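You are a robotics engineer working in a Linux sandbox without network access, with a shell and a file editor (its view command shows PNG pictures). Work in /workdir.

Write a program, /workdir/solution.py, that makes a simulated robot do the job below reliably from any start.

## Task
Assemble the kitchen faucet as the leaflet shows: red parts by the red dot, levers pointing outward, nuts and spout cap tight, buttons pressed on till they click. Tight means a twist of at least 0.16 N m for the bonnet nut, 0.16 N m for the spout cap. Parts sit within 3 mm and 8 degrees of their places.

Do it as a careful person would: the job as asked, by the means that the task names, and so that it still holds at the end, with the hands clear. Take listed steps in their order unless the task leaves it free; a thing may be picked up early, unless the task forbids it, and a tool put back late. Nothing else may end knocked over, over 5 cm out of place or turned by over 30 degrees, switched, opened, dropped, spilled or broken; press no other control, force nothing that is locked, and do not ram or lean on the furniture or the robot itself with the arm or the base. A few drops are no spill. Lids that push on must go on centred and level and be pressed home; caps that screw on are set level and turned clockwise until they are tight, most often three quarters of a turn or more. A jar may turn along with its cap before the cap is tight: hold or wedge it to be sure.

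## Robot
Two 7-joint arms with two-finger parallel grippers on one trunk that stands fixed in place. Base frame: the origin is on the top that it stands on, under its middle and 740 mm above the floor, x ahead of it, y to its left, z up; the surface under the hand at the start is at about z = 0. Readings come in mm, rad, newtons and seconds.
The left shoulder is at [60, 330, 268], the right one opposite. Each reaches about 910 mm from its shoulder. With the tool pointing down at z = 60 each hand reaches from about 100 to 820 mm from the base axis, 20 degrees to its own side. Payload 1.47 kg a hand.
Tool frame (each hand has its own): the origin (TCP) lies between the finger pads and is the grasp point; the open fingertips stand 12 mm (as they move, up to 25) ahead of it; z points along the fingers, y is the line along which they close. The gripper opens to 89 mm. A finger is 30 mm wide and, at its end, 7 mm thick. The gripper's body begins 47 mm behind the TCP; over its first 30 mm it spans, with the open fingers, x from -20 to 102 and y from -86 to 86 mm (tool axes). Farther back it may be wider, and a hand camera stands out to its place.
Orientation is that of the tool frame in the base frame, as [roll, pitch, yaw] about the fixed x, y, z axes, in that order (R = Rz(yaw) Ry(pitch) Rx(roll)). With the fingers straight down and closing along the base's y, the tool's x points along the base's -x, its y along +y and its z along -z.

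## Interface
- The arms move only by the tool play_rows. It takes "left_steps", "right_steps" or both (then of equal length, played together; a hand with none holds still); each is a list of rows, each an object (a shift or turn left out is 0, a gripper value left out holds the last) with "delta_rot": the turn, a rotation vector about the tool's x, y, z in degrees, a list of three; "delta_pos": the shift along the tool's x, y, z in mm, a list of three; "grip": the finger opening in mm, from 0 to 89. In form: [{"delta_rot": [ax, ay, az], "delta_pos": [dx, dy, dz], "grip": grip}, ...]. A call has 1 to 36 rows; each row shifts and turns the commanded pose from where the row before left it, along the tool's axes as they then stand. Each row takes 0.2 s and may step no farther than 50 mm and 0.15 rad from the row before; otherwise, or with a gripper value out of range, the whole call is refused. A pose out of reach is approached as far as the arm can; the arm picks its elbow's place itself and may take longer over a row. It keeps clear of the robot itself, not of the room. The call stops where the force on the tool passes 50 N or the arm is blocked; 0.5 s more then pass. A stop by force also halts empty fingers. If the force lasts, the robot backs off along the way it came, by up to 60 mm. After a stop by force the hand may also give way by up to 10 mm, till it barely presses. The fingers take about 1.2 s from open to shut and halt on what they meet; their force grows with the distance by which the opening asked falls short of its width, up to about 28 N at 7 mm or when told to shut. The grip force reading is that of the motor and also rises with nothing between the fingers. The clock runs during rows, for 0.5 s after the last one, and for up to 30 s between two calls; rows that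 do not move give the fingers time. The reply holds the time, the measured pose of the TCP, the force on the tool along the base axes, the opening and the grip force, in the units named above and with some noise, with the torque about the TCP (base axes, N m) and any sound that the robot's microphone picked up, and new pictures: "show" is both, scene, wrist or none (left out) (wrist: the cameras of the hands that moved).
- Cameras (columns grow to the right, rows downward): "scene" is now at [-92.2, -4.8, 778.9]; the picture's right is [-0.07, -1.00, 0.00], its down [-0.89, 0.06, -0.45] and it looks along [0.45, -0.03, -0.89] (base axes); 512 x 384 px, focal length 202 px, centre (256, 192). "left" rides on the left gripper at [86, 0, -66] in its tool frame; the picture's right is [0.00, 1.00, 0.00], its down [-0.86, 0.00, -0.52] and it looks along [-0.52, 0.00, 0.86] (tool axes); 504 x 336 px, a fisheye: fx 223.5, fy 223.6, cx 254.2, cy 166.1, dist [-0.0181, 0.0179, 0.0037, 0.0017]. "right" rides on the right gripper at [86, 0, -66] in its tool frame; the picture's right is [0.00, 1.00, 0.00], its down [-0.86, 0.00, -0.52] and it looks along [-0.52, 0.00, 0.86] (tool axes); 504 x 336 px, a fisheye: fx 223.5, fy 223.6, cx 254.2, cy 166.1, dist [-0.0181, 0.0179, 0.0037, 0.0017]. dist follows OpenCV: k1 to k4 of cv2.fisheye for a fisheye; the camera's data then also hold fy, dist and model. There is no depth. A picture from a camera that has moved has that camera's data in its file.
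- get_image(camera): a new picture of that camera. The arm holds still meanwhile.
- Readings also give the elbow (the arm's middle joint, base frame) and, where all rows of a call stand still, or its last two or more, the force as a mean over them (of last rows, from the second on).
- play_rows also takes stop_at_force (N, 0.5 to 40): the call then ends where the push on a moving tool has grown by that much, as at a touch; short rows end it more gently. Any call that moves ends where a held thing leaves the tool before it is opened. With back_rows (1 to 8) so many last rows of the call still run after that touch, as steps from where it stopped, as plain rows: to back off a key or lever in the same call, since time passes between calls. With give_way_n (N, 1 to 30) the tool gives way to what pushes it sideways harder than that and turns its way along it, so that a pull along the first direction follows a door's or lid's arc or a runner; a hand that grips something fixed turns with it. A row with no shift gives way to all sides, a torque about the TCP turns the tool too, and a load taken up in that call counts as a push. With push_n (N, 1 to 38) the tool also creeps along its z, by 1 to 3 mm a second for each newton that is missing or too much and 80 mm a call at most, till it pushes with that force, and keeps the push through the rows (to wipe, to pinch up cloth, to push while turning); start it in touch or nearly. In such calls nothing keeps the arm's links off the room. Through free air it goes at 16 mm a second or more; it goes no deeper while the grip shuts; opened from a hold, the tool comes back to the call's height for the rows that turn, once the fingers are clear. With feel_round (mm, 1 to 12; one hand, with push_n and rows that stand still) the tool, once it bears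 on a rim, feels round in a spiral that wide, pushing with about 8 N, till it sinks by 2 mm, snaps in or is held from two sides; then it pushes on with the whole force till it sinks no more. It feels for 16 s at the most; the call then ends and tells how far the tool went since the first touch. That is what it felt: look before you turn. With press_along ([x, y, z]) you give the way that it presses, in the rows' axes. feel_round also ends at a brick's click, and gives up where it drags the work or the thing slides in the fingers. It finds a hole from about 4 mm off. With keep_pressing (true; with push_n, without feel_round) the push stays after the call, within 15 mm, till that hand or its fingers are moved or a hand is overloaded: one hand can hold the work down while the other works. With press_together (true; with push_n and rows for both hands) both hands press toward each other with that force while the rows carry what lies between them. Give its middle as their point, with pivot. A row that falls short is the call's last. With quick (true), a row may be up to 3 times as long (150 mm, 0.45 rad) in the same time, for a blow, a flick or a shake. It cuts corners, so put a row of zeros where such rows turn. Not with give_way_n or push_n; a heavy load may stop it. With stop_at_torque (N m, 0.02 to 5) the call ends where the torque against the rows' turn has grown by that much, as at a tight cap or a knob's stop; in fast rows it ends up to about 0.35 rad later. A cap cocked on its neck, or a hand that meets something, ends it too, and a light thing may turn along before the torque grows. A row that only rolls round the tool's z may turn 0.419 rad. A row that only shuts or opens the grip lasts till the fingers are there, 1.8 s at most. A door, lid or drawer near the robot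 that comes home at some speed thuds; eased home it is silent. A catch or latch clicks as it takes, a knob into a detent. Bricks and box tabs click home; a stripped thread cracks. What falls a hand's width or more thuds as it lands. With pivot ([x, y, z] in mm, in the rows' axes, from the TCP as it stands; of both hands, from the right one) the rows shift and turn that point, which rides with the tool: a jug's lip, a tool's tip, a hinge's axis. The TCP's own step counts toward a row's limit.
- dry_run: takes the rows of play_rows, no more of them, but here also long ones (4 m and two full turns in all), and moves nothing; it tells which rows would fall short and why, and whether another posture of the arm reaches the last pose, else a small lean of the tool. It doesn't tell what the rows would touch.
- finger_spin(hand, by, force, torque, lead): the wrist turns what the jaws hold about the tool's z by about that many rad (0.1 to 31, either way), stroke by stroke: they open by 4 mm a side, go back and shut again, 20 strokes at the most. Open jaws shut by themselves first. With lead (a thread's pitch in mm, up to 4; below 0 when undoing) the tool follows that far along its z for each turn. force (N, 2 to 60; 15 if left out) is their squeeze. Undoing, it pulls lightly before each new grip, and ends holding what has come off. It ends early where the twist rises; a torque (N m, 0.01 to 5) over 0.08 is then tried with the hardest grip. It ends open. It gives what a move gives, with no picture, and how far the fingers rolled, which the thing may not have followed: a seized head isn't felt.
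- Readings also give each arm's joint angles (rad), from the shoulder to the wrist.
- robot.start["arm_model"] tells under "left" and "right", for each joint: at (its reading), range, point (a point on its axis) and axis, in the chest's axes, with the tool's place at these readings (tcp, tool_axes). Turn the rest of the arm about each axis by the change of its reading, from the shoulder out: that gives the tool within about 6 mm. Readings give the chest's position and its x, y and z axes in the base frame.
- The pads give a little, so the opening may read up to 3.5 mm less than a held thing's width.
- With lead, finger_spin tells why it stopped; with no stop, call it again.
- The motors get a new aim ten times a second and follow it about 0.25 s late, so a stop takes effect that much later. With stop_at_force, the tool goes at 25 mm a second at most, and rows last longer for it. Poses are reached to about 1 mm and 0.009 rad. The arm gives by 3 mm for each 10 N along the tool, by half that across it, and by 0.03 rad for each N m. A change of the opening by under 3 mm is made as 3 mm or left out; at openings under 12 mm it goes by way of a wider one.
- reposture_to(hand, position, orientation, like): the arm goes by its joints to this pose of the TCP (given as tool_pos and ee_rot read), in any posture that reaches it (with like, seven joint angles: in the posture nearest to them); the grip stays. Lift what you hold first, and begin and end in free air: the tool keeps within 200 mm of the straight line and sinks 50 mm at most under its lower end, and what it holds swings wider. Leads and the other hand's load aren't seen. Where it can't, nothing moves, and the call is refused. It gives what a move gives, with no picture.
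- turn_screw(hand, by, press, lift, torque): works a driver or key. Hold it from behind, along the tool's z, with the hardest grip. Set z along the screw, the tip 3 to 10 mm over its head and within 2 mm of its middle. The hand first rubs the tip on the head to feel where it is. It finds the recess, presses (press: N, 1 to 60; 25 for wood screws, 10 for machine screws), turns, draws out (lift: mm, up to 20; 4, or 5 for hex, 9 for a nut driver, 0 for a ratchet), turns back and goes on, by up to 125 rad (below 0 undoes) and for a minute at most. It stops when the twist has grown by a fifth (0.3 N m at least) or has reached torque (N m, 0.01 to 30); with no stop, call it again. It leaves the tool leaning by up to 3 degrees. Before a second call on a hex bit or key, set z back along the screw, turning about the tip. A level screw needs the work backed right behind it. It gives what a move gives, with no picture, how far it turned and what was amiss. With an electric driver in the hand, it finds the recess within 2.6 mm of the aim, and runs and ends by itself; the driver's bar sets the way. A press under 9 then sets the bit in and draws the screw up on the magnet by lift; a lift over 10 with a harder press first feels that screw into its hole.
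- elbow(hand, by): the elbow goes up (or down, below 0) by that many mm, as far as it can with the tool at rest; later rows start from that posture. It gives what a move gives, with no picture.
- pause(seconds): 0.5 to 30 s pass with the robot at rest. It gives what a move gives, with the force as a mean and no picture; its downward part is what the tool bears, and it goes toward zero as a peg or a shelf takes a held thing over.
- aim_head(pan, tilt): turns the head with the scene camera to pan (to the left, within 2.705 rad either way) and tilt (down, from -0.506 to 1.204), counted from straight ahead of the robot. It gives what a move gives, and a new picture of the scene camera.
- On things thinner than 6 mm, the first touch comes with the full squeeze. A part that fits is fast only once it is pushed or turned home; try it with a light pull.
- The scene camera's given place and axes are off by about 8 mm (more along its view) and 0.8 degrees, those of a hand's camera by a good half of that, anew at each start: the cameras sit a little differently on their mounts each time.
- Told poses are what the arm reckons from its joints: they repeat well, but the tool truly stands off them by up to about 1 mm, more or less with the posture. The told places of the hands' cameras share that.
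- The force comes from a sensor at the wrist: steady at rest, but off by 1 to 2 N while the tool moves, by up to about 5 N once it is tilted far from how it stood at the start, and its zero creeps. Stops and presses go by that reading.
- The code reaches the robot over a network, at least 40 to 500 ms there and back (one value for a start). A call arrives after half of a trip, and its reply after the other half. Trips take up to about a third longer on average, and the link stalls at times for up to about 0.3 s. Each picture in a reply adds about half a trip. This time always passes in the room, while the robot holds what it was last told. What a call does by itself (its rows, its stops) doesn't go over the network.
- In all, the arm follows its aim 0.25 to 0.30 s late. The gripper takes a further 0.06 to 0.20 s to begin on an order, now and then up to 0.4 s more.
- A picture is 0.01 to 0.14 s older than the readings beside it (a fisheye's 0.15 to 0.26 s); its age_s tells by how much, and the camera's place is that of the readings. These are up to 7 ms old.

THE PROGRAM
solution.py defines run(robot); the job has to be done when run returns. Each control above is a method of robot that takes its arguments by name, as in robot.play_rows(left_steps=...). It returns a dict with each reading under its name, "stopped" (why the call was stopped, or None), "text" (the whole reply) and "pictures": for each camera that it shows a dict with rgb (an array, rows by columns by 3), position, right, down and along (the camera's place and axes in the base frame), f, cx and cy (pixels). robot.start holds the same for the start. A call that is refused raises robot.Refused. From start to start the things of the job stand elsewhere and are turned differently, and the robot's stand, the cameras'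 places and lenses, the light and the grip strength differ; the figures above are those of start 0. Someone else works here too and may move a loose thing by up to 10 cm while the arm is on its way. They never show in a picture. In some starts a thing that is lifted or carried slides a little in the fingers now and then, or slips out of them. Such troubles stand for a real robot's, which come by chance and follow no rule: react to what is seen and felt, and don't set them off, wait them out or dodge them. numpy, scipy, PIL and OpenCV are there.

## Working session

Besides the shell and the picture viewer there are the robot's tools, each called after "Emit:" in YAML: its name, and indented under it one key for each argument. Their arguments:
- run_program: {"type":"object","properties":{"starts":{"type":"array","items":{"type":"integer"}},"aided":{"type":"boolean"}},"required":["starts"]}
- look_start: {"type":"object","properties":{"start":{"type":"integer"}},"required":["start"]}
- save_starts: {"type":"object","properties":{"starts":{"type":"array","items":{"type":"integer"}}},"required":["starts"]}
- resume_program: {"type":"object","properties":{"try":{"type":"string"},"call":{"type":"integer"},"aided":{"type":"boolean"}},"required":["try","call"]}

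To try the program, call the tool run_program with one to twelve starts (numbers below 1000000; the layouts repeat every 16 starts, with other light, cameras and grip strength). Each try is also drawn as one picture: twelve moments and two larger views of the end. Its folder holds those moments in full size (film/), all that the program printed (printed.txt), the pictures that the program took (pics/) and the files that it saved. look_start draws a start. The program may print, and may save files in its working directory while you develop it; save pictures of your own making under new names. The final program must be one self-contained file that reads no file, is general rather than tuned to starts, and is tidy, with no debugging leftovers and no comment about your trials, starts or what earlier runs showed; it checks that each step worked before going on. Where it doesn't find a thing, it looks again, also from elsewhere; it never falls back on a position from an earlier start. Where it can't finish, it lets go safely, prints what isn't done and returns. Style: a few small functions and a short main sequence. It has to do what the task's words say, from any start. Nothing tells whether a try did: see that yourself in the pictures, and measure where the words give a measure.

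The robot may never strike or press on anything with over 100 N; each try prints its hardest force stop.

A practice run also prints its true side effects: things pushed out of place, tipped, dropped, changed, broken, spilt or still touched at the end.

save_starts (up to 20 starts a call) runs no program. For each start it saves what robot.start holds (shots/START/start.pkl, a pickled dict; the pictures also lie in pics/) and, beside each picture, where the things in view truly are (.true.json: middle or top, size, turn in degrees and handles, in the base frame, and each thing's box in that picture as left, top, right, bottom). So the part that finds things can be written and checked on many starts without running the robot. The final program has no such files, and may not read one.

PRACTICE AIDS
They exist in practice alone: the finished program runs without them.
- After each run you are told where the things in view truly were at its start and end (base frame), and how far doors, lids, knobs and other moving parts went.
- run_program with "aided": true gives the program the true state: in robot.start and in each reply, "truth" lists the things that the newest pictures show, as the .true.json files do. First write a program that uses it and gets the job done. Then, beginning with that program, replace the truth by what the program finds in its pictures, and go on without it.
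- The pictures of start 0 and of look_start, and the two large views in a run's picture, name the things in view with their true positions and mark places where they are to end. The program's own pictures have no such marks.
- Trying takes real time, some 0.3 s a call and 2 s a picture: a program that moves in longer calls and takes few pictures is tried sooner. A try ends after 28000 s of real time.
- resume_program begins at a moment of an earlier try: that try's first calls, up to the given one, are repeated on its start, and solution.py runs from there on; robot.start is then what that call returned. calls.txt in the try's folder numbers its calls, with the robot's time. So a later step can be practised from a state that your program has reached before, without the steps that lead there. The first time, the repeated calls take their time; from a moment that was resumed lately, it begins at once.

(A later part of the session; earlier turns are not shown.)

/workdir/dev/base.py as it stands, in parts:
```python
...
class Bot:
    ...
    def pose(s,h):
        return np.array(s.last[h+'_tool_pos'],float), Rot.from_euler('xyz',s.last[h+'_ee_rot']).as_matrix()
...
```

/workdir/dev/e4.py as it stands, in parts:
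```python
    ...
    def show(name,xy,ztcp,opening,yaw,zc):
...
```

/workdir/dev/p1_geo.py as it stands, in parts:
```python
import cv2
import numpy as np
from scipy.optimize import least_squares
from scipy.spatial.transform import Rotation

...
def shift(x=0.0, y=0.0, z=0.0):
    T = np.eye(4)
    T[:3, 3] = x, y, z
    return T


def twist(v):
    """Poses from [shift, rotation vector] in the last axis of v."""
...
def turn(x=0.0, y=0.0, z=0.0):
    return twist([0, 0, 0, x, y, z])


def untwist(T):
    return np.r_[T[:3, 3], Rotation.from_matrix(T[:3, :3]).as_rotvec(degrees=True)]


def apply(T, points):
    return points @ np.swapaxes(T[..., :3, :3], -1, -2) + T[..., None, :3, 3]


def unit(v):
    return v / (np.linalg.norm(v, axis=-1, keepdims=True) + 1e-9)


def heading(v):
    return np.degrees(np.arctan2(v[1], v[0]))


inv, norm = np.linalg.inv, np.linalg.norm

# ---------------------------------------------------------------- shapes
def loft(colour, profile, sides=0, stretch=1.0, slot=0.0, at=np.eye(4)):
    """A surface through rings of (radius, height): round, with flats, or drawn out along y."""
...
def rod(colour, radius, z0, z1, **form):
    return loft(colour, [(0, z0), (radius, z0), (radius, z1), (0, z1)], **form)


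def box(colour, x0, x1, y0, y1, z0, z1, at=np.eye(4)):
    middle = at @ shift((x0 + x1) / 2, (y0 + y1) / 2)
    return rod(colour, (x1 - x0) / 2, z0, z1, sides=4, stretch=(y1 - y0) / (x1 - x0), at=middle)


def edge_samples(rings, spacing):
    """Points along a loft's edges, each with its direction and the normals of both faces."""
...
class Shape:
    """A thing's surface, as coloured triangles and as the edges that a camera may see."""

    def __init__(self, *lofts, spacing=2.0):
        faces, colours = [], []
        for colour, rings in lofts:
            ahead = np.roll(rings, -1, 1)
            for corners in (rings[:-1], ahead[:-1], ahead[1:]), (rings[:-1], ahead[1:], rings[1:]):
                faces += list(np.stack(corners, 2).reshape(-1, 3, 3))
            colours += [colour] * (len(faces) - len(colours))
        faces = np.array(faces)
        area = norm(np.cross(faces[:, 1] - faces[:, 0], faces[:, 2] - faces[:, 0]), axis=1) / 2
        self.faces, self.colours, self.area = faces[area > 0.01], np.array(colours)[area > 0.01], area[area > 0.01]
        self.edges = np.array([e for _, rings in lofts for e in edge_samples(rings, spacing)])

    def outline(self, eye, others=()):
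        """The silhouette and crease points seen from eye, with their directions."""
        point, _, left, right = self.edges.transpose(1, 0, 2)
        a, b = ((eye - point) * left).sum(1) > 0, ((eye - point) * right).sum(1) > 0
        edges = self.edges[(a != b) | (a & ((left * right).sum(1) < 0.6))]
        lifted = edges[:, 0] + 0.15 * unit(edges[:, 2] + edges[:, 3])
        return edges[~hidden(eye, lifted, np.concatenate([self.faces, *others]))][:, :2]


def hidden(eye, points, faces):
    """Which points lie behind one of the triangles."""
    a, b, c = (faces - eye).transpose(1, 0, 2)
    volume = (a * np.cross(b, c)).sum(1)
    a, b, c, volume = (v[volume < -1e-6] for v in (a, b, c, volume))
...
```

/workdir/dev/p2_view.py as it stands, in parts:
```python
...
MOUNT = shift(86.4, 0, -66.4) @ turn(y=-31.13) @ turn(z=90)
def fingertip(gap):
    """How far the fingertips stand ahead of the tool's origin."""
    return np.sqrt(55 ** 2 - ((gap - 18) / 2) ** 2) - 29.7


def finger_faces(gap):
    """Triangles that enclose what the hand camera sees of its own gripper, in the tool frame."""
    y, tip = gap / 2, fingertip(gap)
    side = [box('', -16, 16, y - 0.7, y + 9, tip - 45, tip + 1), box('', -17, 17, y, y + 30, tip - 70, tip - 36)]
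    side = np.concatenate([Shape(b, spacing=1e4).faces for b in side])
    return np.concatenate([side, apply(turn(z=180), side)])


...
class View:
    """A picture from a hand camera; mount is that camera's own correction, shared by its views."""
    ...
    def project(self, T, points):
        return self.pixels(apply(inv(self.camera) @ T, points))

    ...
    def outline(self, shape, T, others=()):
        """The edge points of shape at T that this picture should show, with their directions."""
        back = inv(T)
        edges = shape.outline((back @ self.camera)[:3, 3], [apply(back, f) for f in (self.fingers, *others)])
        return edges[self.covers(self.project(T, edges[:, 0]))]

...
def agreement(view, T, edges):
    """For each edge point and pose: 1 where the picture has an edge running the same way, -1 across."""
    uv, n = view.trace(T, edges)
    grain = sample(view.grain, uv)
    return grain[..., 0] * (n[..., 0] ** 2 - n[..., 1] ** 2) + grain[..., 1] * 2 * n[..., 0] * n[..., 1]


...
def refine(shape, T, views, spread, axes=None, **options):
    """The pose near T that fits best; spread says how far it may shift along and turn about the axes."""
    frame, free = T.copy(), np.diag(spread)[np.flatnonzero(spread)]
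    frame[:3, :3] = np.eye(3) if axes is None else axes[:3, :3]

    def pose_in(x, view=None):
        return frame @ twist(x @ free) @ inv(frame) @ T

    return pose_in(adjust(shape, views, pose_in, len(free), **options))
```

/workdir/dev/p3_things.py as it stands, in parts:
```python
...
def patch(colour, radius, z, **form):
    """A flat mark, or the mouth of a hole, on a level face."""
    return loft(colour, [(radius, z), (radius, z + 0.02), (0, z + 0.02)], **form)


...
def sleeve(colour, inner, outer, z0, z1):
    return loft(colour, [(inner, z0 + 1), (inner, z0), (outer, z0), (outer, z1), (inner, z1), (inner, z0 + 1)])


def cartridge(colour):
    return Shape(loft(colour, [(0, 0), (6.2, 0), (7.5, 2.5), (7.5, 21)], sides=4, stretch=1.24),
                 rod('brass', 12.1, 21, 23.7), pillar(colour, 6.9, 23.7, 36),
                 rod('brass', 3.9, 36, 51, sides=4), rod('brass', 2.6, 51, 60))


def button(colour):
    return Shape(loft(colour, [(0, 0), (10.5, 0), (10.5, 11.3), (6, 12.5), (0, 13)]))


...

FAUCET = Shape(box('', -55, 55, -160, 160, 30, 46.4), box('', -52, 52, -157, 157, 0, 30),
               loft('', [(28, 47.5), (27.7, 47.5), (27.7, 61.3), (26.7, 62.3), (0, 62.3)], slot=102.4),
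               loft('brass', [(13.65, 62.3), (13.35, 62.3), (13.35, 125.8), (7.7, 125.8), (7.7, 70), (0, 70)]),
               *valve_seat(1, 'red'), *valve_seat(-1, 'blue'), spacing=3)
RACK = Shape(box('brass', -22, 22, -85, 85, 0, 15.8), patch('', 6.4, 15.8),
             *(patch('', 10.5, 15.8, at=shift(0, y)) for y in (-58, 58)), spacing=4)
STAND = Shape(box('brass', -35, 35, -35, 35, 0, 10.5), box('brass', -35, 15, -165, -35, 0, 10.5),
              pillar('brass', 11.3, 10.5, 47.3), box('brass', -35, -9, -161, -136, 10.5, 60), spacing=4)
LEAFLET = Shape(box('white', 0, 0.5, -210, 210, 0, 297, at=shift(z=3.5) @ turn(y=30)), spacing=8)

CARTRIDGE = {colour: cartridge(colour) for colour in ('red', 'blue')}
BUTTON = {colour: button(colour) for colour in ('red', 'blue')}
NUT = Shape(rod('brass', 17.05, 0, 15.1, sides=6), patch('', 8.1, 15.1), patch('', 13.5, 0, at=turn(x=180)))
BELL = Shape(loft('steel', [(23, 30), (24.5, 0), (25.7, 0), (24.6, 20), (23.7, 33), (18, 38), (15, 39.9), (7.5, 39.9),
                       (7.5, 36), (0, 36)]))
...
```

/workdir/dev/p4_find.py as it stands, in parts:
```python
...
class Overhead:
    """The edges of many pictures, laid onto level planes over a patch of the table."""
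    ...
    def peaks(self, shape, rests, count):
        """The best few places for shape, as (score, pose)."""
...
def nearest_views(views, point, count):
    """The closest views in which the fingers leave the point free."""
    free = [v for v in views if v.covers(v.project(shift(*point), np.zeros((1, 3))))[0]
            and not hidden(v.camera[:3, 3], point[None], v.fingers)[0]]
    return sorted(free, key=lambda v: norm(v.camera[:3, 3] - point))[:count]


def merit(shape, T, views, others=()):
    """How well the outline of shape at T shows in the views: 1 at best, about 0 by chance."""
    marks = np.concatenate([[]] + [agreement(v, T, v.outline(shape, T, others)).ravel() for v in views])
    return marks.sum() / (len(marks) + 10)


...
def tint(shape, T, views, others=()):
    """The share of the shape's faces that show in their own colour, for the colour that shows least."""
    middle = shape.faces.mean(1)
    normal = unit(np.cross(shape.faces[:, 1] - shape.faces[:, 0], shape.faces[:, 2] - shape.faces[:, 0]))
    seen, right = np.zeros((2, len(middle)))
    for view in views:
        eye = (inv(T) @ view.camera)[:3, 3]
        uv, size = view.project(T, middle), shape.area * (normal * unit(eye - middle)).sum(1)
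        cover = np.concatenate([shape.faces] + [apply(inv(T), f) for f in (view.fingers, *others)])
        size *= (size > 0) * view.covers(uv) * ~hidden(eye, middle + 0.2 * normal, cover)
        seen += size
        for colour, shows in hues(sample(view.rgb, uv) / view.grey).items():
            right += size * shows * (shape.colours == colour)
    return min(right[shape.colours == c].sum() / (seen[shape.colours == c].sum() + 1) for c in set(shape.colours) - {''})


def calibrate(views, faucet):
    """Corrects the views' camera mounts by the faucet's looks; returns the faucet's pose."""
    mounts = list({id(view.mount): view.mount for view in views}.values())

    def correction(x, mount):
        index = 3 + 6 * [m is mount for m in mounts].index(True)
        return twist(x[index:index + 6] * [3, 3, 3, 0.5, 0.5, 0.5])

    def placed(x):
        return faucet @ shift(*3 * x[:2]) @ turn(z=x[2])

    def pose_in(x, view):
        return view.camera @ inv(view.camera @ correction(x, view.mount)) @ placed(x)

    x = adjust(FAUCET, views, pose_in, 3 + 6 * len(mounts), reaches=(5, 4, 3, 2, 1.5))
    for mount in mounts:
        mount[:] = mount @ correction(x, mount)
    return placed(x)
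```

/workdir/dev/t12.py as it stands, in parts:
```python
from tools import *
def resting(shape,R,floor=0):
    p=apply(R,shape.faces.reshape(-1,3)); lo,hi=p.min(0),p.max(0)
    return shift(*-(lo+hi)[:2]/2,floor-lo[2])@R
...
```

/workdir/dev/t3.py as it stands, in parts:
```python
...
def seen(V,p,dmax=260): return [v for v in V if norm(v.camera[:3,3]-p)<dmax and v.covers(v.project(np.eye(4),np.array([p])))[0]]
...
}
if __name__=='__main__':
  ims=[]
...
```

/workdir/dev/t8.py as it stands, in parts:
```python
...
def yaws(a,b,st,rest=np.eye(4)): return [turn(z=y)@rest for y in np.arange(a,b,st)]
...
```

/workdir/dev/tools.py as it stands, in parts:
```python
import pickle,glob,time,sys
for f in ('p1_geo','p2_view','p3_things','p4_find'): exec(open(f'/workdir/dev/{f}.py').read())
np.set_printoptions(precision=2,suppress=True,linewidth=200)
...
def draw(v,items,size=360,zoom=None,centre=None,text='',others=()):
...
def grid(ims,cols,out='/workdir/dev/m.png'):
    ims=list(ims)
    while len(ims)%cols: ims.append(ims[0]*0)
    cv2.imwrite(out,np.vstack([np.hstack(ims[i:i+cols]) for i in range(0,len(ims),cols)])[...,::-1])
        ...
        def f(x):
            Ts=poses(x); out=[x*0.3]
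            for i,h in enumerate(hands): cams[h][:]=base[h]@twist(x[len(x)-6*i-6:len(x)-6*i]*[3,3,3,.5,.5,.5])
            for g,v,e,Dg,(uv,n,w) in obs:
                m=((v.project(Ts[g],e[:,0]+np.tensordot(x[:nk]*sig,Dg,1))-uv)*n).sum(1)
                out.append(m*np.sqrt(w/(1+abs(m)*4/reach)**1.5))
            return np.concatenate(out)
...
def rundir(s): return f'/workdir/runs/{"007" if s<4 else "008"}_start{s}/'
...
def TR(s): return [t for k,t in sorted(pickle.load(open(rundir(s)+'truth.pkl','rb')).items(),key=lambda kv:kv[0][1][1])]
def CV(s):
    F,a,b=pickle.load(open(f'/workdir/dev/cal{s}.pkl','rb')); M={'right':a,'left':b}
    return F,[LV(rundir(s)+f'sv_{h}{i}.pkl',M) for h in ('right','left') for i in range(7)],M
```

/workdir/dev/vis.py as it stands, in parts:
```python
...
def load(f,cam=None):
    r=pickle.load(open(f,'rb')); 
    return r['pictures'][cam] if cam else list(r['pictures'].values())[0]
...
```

```bash
cd /workdir/dev; python - <<'E'
s=open('p1_geo.py').read()
s=s.replace('''import cv2
import numpy as np
from scipy.optimize import least_squares
''','''"""Assembles the kitchen faucet: finds the parts with the hand cameras and fits them in the leaflet's order."""
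from copy import copy
from itertools import product

import cv2
import numpy as np
from scipy.optimize import least_squares
from scipy.spatial import cKDTree
''')
s=s.replace('''    """A thing's surface, as coloured triangles and as the edges that a camera may see."""''','''    """A thing's surface: as coloured triangles, as the edges that a camera may see, and as points to keep off."""''')
s=s.replace('''        self.edges = np.array([e for _, rings in lofts for e in edge_samples(rings, spacing)])
''','''        self.edges = np.array([e for _, rings in lofts for e in edge_samples(rings, spacing)])
        picked = np.searchsorted(np.cumsum(area), np.arange(1, area.sum(), 4 * spacing ** 2))
        inside = np.einsum('ij,ijk->ik', RANDOM.dirichlet([1, 1, 1], len(picked)), faces[picked])
        self.points = np.concatenate([self.edges[:, 0], inside])
        self.middle = (self.points.min(0) + self.points.max(0)) / 2

    def joined(self, other, T):
        """This shape with the other one added at T."""
        whole, edges = copy(self), other.edges @ T[:3, :3].T
        edges[:, 0] += T[:3, 3]
        for name, more in dict(faces=apply(T, other.faces), points=apply(T, other.points), edges=edges,
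                               colours=other.colours, area=other.area).items():
            setattr(whole, name, np.concatenate([getattr(self, name), more]))
        return whole
''')
s=s.replace("inv, norm = np.linalg.inv, np.linalg.norm\n","""def lean_of(axis):
    \"\"\"The angle between an axis and the vertical.\"\"\"
    return np.degrees(np.arccos(np.clip(axis[2], -1, 1)))


inv, norm = np.linalg.inv, np.linalg.norm
RANDOM = np.random.default_rng(0)
""")
s=s.replace('''def unit(v):''','''def place_of(T, point):
    return T[:3, :3] @ point + T[:3, 3]


def unit(v):''')
open('p1_geo.py','w').write(s)

s=open('p2_view.py').read()
s=s.rstrip()+'''


def seek(shape, T, views, spread, axes=None, others=()):
    """Like refine, but first tries many poses up to twice the spread away."""
    frame = shift(*place_of(T, shape.middle))
    frame[:3, :3] = np.eye(3) if axes is None else axes[:3, :3]
    steps = RANDOM.uniform(-2, 2, (3000, 6)) * (np.array(spread) > 0)
    poses = frame @ twist(steps * spread) @ inv(frame) @ T
    marks = np.concatenate([agreement(view, poses, view.outline(shape, T, others)) for view in views], 1)
    best = poses[np.argmax(marks.sum(1) / (marks.shape[1] + 1) - 0.005 * (steps ** 2).sum(1))]
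    return refine(shape, best, views, np.minimum(spread, 2), axes, others=others, reaches=(3, 2, 1.5))
'''
s=s.replace('''    frame, free = T.copy(), np.diag(spread)[np.flatnonzero(spread)]
''','''    frame, free = shift(*place_of(T, shape.middle)), np.diag(spread)[np.flatnonzero(spread)]
''')
s=s.replace("    side = np.concatenate([Shape(b, spacing=1e4).faces for b in side])\n","    side = Shape(*side, spacing=100).faces\n")
open('p2_view.py','w').write(s)

s=open('p3_things.py').read()
s=s.replace("""box('', -52, 52, -157, 157, 0, 30),
""","""*(box('', -55, 55, y, y + 24, 0, 30) for y in (-160, 136)),
""")
s=s.replace("""LEAFLET = Shape(box('white', 0, 0.5, -210, 210, 0, 297, at=shift(z=3.5) @ turn(y=30)), spacing=8)
""","""LEAFLET = Shape(box('white', 0, 0.5, -210, 210, 0, 297, at=shift(z=3.5) @ turn(y=30)), spacing=6)
TRUNK = Shape(rod('', 50, 0, 12), rod('', 38, 12, 80), box('', -100, 72, -27, 27, 80, 108),
              box('', -32, 14, -17, 17, 0, 450, at=shift(z=108) @ turn(y=-4)),
              *(loft('', [(66, 0), (66, 12), (46, 12), (46, 190), (62, 230), (62, 330), (0, 330)], at=shift(60, y))
                for y in (-330, 330)), spacing=7)
""")
s=s.replace("""CARTRIDGE = {colour: cartridge(colour) for colour in ('red', 'blue')}
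BUTTON = {colour: button(colour) for colour in ('red', 'blue')}
""","")
s=s.rstrip()+'''


def resting(shape, R, floor=0.0):
    """The pose in which shape, turned by R, lies on the floor around the origin."""
    points = apply(R, shape.points)
    return shift(*-(points.min(0) + points.max(0))[:2] / 2, floor - points[:, 2].min()) @ R


def turned(rests, period, step):
    return [turn(z=yaw) @ rest for rest in rests for yaw in np.arange(0, period or 1, step)]


class Kind:
    """A kind of part.

    width, band: the fingers take it that wide, between these heights, closing along its y turned by one of yaws.
    period: it looks the same after that turn about its axis (0: it is round).
    heights: of its foot on the faucet: seated, where the fit gets close, and clear of all that it slides over.
    least: the merit and the tint from which on it counts as seen.
    """

    def __init__(self, name, shape, width, band, heights, least, period=0, yaws=range(0, 360, 15), pitches=(0,)):
        self.name, self.shape, self.width, self.band, self.least = name, shape, width, band, least
        self.period, self.yaws = period, yaws
        self.seated, self.gate, self.clear = heights
        step = 250 / norm(shape.points[:, :2] - shape.middle[:2], axis=1).max()
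        self.upright = turned([resting(shape, turn(y=pitch), 10 * (i == 0 < len(pitches) - 1))
                               for i, pitch in enumerate(pitches)], period, step)
        sides = [turn(x=roll) @ turn(y=pitches[-1]) for roll in (78, 90, 102, -78, -90, -102)[:3 + 3 * (period == 360)]]
        self.fallen = (turned([resting(shape, R) for R in sides], 360, min(step, 10))
                       + turned([resting(shape, turn(x=180) @ turn(y=pitches[-1]))], period, step))


CARTRIDGES = {colour: Kind(colour + ' cartridge', cartridge(colour), 7.8, (37.5, 51), (62.8, 83.6, 102), (0.27, 0.12),
                           period=180) for colour in ('red', 'blue')}
BUTTONS = {colour: Kind(colour + ' button', button(colour), 21, (2, 11.3), (119.5, 123, 141), (0.6, 0.6))
           for colour in ('red', 'blue')}
'''
s=s.replace('''NUT = Shape(rod('brass', 17.05, 0, 15.1, sides=6), patch('', 8.1, 15.1), patch('', 13.5, 0, at=turn(x=180)))
''','')
a=s.index("BELL = Shape("); b=s.index("def resting")
s=s[:a].rstrip()+'\n\n\n'+s[b:]
s+='''NUT = Kind('nut', Shape(rod('brass', 17.05, 0, 15.1, sides=6), patch('', 8.1, 15.1), patch('', 13.5, 0, at=turn(x=180))),
           34.1, (2.5, 15.1), (79.5, 88, 136), (0.52, 0.55), period=60, yaws=range(30, 360, 60))
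BELL = Kind('bell', Shape(loft('steel', [(23, 30), (24.5, 0), (25.7, 0), (24.6, 20), (23.7, 33), (18, 38), (15, 39.9),
                                         (7.5, 39.9), (7.5, 36), (0, 36)])),
            49.4, (15, 33), (62.3, 88, 136), (0.48, 0.75))
DIVERTER = Kind('diverter', Shape(loft('white', [(0, 0), (4.6, 0), (6.05, 2.5), (6.05, 18), (9.5, 18), (9.5, 27), (0, 27)])),
                19, (19.3, 27), (108.3, 125.8, 143), (0.62, 0.5))
RING = Kind('ring', Shape(sleeve('white', 14.85, 21.7, 0, 9.1)), 43.4, (2, 9.1), (62.3, 125.8, 150), (0.68, 0.55))
SPOUT = Kind('spout', Shape(sleeve('steel', 13.85, 20.2, 0, 41.2),
                            loft('steel', [(8.9, 19), (8.9, 155)], at=shift(z=8.5) @ turn(y=64.8)),
                            rod('steel', 11.85, 51.3, 84.2, at=shift(150)), rod('', 8.9, 48.9, 51.3, at=shift(150)), spacing=3),
             40.4, (33.3, 41.2), (71.5, 125.8, 150), (0.5, 0.5), period=360, yaws=(90, 270), pitches=(0, 0, 8, 15, 24, 20))
CAP = Kind('cap', Shape(loft('steel', [(0, 0), (20, 0), (19.3, 29.3), (12, 31.2), (0, 32)])),
           40, (8, 29), (116, 125.8, 150), (0.55, 0.75))
LEVER = Kind('lever', Shape(rod('steel', 12.8, 0, 15.6), patch('', 4.1, 15.6, sides=4), box('steel', 11, 65, -5.8, 5.8, 4.5, 11.5)),
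             26, (2, 15.6), (102.2, 123, 141), (0.53, 0.7), period=360)
'''
open('p3_things.py','w').write(s)
E
cat > p5_arm.py <<'E'
# ---------------------------------------------------------------- the arms

DOWN = turn(y=180)


class Trouble(Exception):
    """A step did not go as it should."""


def line(a, b, step=40.0):
    """Poses on the straight way from a to b."""
    move = untwist(inv(a) @ b)
    count = int(max(norm(move[:3]) / step, norm(move[3:]) / min(step / 2, 8))) + 1
    return [a @ twist(move * (i + 1) / count) for i in range(count)]


class Arm:
    def __init__(self, robot, side):
        self.robot, self.side, self.outward = robot, side, 1 if side == 'left' else -1
        self.base = shift(60, 330 * self.outward)
        self.mount, self.bias = np.eye(4), np.zeros(3)
        self.read(robot.start)

    def read(self, reply):
        """Takes in a reply. The camera's data tell the pose more exactly than the tool's reading does."""
        self.reply, self.gap = reply, reply[self.side + '_finger_gap']
        place = np.array(reply[self.side + '_tool_pos'])
        if self.side in reply['pictures']:
            self.view = View(reply['pictures'][self.side], self.mount, self.gap)
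            self.bias = self.view.tool[:3, 3] - place
        self.pose = shift(*place + self.bias)
        self.pose[:3, :3] = Rotation.from_euler('xyz', reply[self.side + '_ee_rot']).as_matrix()

    def call(self, name, **options):
        self.read(getattr(self.robot, name)(**options))
        return not self.reply['stopped']

    def rows(self, poses, **more):
        moves = [untwist(inv(a) @ b).tolist() for a, b in zip([self.pose] + poses, poses)]
        return [dict(delta_pos=move[:3], delta_rot=move[3:], **more) for move in moves]

    def play(self, poses, grip=None, **options):
        """Goes through the poses; tells whether nothing stopped the arm."""
        rows = self.rows(poses) if grip is None else self.rows(poses, grip=float(grip))
        return all(self.call('play_rows', **{self.side + '_steps': rows[i:i + 36]}, **options)
                   for i in range(0, len(rows), 36))

    def reaches(self, poses):
        rows = self.rows(poses[::-(len(poses) // 36 + 1)][::-1])
        return 'every row is in reach' in self.robot.dry_run(**{self.side + '_steps': rows})['text']

    def move(self, goal, step=40.0, **options):
        return self.play(line(self.pose, goal, step), **options)

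    def grip(self, opening):
        self.play([self.pose], grip=min(opening, 89))

    def look(self):
        self.play([self.pose], show='wrist')
        return self.view

    def miss(self, goal):
        return norm(goal[:3, 3] - self.pose[:3, 3])

    def polar(self, T):
        """A tool pose about the shoulder: bearing, radius, height, lean (two numbers) and the wrist's roll."""
        place = T[:3, 3] - self.base[:3, 3]
        R = turn(z=-heading(place)) @ T
        lean = unit(np.cross([0, 0, -1], R[:3, 2])) * lean_of(-R[:3, 2])
        roll = heading((turn(*-lean) @ R @ DOWN)[:, 0]) % 360
        return np.array([heading(place), norm(place[:2]), place[2], lean[0], lean[1], roll])

    def unpolar(self, bearing, radius, height, lean_x, lean_y, roll):
        return self.base @ turn(z=bearing) @ shift(radius, 0, height) @ turn(lean_x, lean_y) @ turn(z=roll) @ DOWN

    def arc(self, a, b, step=40.0):
        """Poses from a, near the present pose, to b: round the shoulder, and within the wrist's range."""
        a, b = self.polar(a), self.polar(b)
        a[5] += 360 * round((180 + self.outward * np.degrees(self.reply[self.side + '_joint angles'][6]) - a[5]) / 360)
        d = b - a
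        length = norm([np.radians(d[0]) * max(a[1], b[1]), d[1], d[2]])
        angle = abs(d[0] + d[5]) + norm(d[3:5]) + np.radians(max(norm(a[3:5]), norm(b[3:5]))) * abs(d[0])
        count = int(max(length / step, angle / min(step / 2, 8))) + 1
        return [self.unpolar(*a + d * (i + 1) / count) for i in range(count)]

    def strain(self, T):
        """How awkward a tool pose is for this arm: 0 at best, infinite if it is surely out of reach."""
        _, _, _, lean_x, lean_y, roll = self.polar(T)
        wrist = place_of(T, [0, 0, -230]) - self.base[:3, 3]
        radius, lean = norm(wrist[:2]), np.hypot(lean_x, lean_y)
        if abs(roll - 180) > 145 or not 180 < radius < 800 or lean > 62 or abs(heading(wrist)) > 115:
            return np.inf
        return (max(0, 260 - radius) / 8 + max(0, radius - 520) / 40 + ((roll - 180) / 90) ** 2 + lean / 10
                + max(0, -self.outward * heading(wrist) - 60) / 10)


# ---------------------------------------------------------------- room for the hand


def hand_boxes(gap, load=None):
    """Boxes (lowest corner, highest corner) that enclose the hand, and the points of its load, in the tool frame."""
    y, tip = gap / 2, fingertip(gap)
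    finger = [((-15.5, y, tip - 8), (15.5, y + 7.5, tip)), ((-17, y, tip - 45), (17, y + 13, tip - 8)),
              ((-18, y, -36), (18, y + 30, -19)), ((-20, y, -85), (20, 56 + 0.36 * gap, -32))]
    boxes = finger + [((a[0], -b[1], a[2]), (b[0], -a[1], b[2])) for a, b in finger]
    boxes += [((-22, -52, -75), (22, 52, -47)), ((-37, -52, -165), (37, 52, -70)), ((-48, -48, -300), (48, 48, -160)),
              ((72, -15, -102), (111, 15, -64)), ((30, -10, -130), (90, 10, -85)), ((-57, -16, -124), (-30, 16, -78))]
    return np.array(boxes + ([] if load is None else [(load.min(0), load.max(0))]))


def lowest(T, boxes):
    """The height of the lowest corner of the boxes, with the tool at T."""
    return (boxes * T[2, :3]).min(1).sum(1).min() + T[2, 3]


def clearance(T, boxes, points):
    """The distance from the boxes, with the tool at T, to the nearest point; 30 at most."""
    local = apply(inv(T), points)
    local = local[((local > boxes[:, 0].min(0) - 30) & (local < boxes[:, 1].max(0) + 30)).all(1), None]
    return norm(np.maximum(np.maximum(boxes[:, 0] - local, local - boxes[:, 1]), 0), axis=2).min(initial=30)


def route(arm, goal, boxes, points):
    """The lowest way up, across and down to the goal that keeps off the points; None if there is none."""
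    ends = [clearance(T, boxes, points) for T in (arm.pose, goal)]
    refusals = 0
    for height in np.arange(max(arm.pose[2, 3], goal[2, 3]), 480, 25):
        a, b = (shift(z=height - T[2, 3]) @ T for T in (arm.pose, goal))
        legs = zip((line(arm.pose, a, 15), arm.arc(a, b, 15), line(b, goal, 15)),
                   (min(ends[0], 10) - 2, 15, min(ends[1], 10) - 2), (-9, 45, -9))
        if all(lowest(T, boxes) > floor and clearance(T, boxes, points) >= room for leg, room, floor in legs for T in leg):
            way = line(arm.pose, a) + [a] + arm.arc(a, b) + [b] + line(b, goal)
            if arm.reaches(way):
                return way
            refusals += 1
            if refusals == 3:
                break
    return None
E
cat > p6_bench.py <<'E'
# ---------------------------------------------------------------- the bench: what stands where

LOOKOUTS = (330, -55), (480, -30), (300, -5), (440, 5), (480, 35), (320, 35), (350, 62)
TABLE = (-20, -720), (720, 720)


class Thing:
    def __init__(self, shape, pose, kind=None):
        self.shape, self.pose, self.kind = shape, pose, kind

    @property
    def middle(self):
        return place_of(self.pose, self.shape.middle)


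class Bench:
    def __init__(self, robot):
        self.arms = Arm(robot, 'right'), Arm(robot, 'left')
        self.trunk, self.faucet = Thing(TRUNK, np.eye(4)), None
        self.fixtures, self.parts, self.views = [], [], []

    def things(self, *but):
        return [t for t in (self.trunk, self.faucet, *self.fixtures, *self.parts) if t and t not in but]

    def points(self, *but):
        return np.concatenate([apply(t.pose, t.shape.points) for t in self.things(*but)])

    def faces(self, near, *but):
        """The triangles of the things that may hide what lies at a point."""
        return [apply(t.pose, t.shape.faces) for t in self.things(*but)
                if norm(apply(t.pose, t.shape.points)[:, :2] - near[:2], axis=1).min() < 150]

    def travel(self, arm, goal, opening=None, load=None, but=()):
        """Takes the hand to the goal with the other arm out of the way; tells whether there was a way."""
        for other in self.arms:
            if other is not arm:
                self.park(other)
        way = route(arm, goal, hand_boxes(max(arm.gap, opening or 0), load), self.points(*but))
        if way and not (arm.play(way, grip=opening) and arm.miss(goal) < 15):
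            raise Trouble(f'the {arm.side} arm did not get there: {arm.reply["stopped"]}')
        return bool(way)

    def park(self, arm):
        goal = arm.unpolar(85 * arm.outward, 370, 340, 0, 0, 180)
        if arm.miss(goal) > 30:
            way = route(arm, goal, hand_boxes(arm.gap), self.points())
            arm.play(way or line(arm.pose, shift(z=60) @ arm.pose) + arm.arc(shift(z=60) @ arm.pose, goal))

    def survey(self):
        """Pictures of the whole table, from above."""
        self.views = []
        for arm in self.arms if self.arms[0].miss(self.arms[0].base) else self.arms[::-1]:
            for radius, bearing in LOOKOUTS:
                eye = arm.base @ turn(z=-arm.outward * bearing) @ shift(radius, 0, 350) @ turn(z=180) @ turn(y=20)
                if self.travel(arm, eye @ DOWN @ shift(*-MOUNT[:3, 3]), opening=89):
                    self.views.append(arm.look())

    def best_fit(self, shape, overhead, rests, spread, least, tries=8):
        """The pose of shape that the views bear out best, apart from the known things; None if none is good."""
        taken, found = cKDTree(self.points()), []
        for _, T in overhead.peaks(shape, rests, 40):
            if tries and np.mean(taken.query(apply(T, shape.points[::7]))[0] < 4) < 0.2:
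                tries, middle = tries - 1, place_of(T, shape.middle)
                others = self.faces(middle)
                views = nearest_views(self.views, middle, 5)
                T = refine(shape, T, views, spread, others=others, reaches=(4, 3, 2, 1.5))
                found.append((merit(shape, T, views, others), tint(shape, T, views, others), T))
        good = [f for f in found if f[0] > least[0] and f[1] > least[1]]
        return max(good, key=lambda f: f[0])[2] if good else None

    def find_faucet(self):
        """Finds the faucet, and by it how the cameras truly sit on the hands."""
        rests = [turn(z=yaw) for yaw in range(-90, 90, 3)]
        T = Overhead(self.views, *TABLE).peaks(FAUCET, rests, 1)[0][1]
        T = calibrate(self.views, T)
        if merit(FAUCET, T, nearest_views(self.views, T[:3, 3], 5)) < 0.45:
            raise Trouble('the faucet is not to be seen')
        self.faucet = Thing(FAUCET, T)

    def find_fixtures(self):
        self.fixtures = []
        overhead = Overhead(self.views, *TABLE, blind=self.faces(self.faucet.middle))
        for shape in LEAFLET, RACK, STAND:
            rests = [turn(z=yaw) for yaw in range(-44, 45, 2)]
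            T = self.best_fit(shape, overhead, rests, [3, 3, 0, 0, 0, 2], (0.4, 0.3), tries=5)
            if T is not None:
                self.fixtures.append(Thing(shape, T))

    def study_faucet(self):
        """Looks at the faucet closely, from all sides and with each hand, to calibrate the cameras finely."""
        for arm in self.arms[::-1]:
            for roll, y in (60, 50), (140, -50), (220, 50), (300, -50):
                bearing, radius = arm.polar(self.faucet.pose @ shift(0, y))[:2]
                if self.travel(arm, arm.unpolar(bearing, radius, 175, 0, 0, roll), opening=89):
                    self.views.append(arm.look())
        self.faucet.pose = calibrate(self.views, self.faucet.pose)

    def find_parts(self, kinds):
        """Finds a loose part for each of the kinds, as far as they show."""
        self.parts = []
        blind = [apply(t.pose, t.shape.faces) for t in self.things() if t.shape not in (RACK, STAND)]
        overhead = Overhead(self.views, *TABLE, blind=blind)
        missing = sorted(kinds, key=lambda kind: (kind in CARTRIDGES.values(), kind is CAP, -kind.least[0]))
        for fallen in False, True:
            for kind in list(missing):
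                free = fallen or kind is SPOUT
                spread = [3, 3, 3, 6, 6, 4] if free else [2, 2, 0, 0, 0, 4 * bool(kind.period)]
                T = self.best_fit(kind.shape, overhead, kind.fallen if fallen else kind.upright, spread, kind.least)
                if T is not None:
                    self.parts.append(Thing(kind.shape, T, kind))
                    missing.remove(kind)
E
python - <<'E'
s=open('p4_find.py').read()
s=s.replace("""    mounts = list({id(view.mount)""","""    views = [view for view in views if len(view.outline(FAUCET, faucet)) > 150]
    mounts = list({id(view.mount)""")
s=s.replace("""    return min(right[shape.colours == c].sum() / (seen[shape.colours == c].sum() + 1) for c in set(shape.colours) - {''})""",
"""    return min(right[shape.colours == c].sum() / (seen[shape.colours == c].sum() + 1)
               for c in set(shape.colours) - {''})""")
open('p4_find.py','w').write(s)
s=open('tools.py').read()
s=s.replace("'p4_find')","'p4_find','p5_arm','p6_bench')")
open('tools.py','w').write(s)
E
cat > t14.py <<'E'
from tools import *
class FB(Bench):
    def __init__(s): s.trunk,s.faucet=Thing(TRUNK,np.eye(4)),None; s.fixtures,s.parts,s.views=[],[],[]
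ALLK=[*CARTRIDGES.values(),NUT,NUT,BELL,BELL,DIVERTER,RING,SPOUT,CAP,LEVER,LEVER,*BUTTONS.values()]
if __name__=='__main__':
  for s in map(int,sys.argv[1:]):
    b=FB(); F,b.views,M=CV(s); b.faucet=Thing(FAUCET,F); t=time.time(); tr=TR(s)
    b.find_fixtures(); t1=time.time(); b.find_parts(ALLK); line=f'{s} fix {len(b.fixtures)} parts {len(b.parts)} t {t1-t:.0f} {time.time()-t1:.0f}'
    for p in b.parts:
        near=min(tr,key=lambda t:norm(t['centre']-p.middle)); d=norm(near['centre']-p.middle)
        if d>2.5 or p.kind.name.replace('red','hot').replace('blue','cold') not in near['name']: line+=f' | {p.kind.name} {near["name"]} {d:.1f} {lean_of(p.pose[:3,2]):.0f}'
    print(line,flush=True); pickle.dump(([(f.pose,[LEAFLET,RACK,STAND].index(f.shape)) for f in b.fixtures],[(p.pose,ALLK.index(p.kind)) for p in b.parts]),open(f'world{s}.pkl','wb'))
E
export OMP_NUM_THREADS=1; (python t14.py 0 1 2 3 4 5 6 7 > o1.txt 2>&1 & python t14.py 8 9 10 11 12 13 14 15 > o2.txt 2>&1; wait); cat o1.txt o2.txt
```

```text
0 fix 3 parts 14 t 6 25
1 fix 3 parts 14 t 6 30 | spout swivel spout 3.4 20 | lever hot cartridge 187.9 87
2 fix 3 parts 14 t 5 23 | spout swivel spout 3.5 23
3 fix 3 parts 14 t 6 24
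4 fix 3 parts 14 t 6 23
5 fix 3 parts 13 t 6 39
6 fix 3 parts 14 t 6 24
7 fix 3 parts 14 t 6 25 | spout swivel spout 2.8 20
8 fix 3 parts 14 t 6 24
9 fix 3 parts 14 t 6 23
10 fix 3 parts 13 t 5 29
11 fix 3 parts 13 t 5 38
12 fix 3 parts 14 t 5 23
13 fix 3 parts 14 t 6 40 | spout swivel spout 25.8 161
14 fix 3 parts 14 t 6 24
15 fix 3 parts 14 t 6 25
```

```bash
cd /workdir/dev; python - <<'E'
s=open('p6_bench.py').read()
s=s.replace("taken, found = cKDTree(self.points()), []","taken, found = cKDTree(self.points(*self.fixtures)), []")
open('p6_bench.py','w').write(s)
E
cat > t15.py <<'E'
from t14 import *
s=11
b=FB(); F,b.views,M=CV(s); b.faucet=Thing(FAUCET,F); b.find_fixtures()
O=Overhead(b.views,*TABLE,blind=[apply(t.pose,t.shape.faces) for t in b.things() if t.shape not in (RACK,STAND)])
S=SPOUT.shape; ims=[]
for a,T in O.peaks(S,SPOUT.fallen,3):
    m=place_of(T,S.middle); occ=b.faces(m); W=nearest_views(b.views,m,5)
    T1=refine(S,T,W,[3,3,3,6,6,4],others=occ,reaches=(4,3,2,1.5)); T2=refine(S,T1,W,[3,3,3,6,6,4],others=occ,reaches=(5,4,3,2,1.5)); print(a,merit(S,T1,W,occ),merit(S,T2,W,occ),[round(merit(S,T2,[w],occ),2) for w in W],tint(S,T2,W,occ),untwist(T2))
    if not ims:
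        W=W[:2]+[LV(f,M) for f in sorted(glob.glob(rundir(s)+'near0_*.pkl'))]
        ims=[draw(v,[(S,T2)],480,others=occ) for v in W]; ims+=[draw(v,[],480,centre=v.project(np.eye(4),m[None])[0],zoom=2.5) for v in W]; print([round(merit(S,T2,[w],occ),2) for w in W])
grid(ims,4)
E
python t15.py
```

```text
0.42015535 0.4089514342418553 0.40460421292931914 [np.float64(0.43), np.float64(0.42), np.float64(0.47), np.float64(0.31), np.float64(0.32)] 0.994841469917426 [ 510.55 -479.6    20.87  -55.82  -78.05   96.13]
[np.float64(0.43), np.float64(0.42), np.float64(0.44), np.float64(0.38)]
0.3595636 0.28950698160004645 0.2896118335077886 [np.float64(0.42), np.float64(0.24), np.float64(0.24), np.float64(0.2), np.float64(0.31)] 0.950315420288808 [ 372.78 -371.13   24.9   -58.3    53.52  -51.09]
0.34157383 0.21790708057879693 0.22454048025021572 [np.float64(0.39), np.float64(0.22), np.float64(0.11), np.float64(0.24), np.float64(0.15)] 0.43686434522981393 [401.22 174.68  15.35  76.59  73.4   72.45]
```

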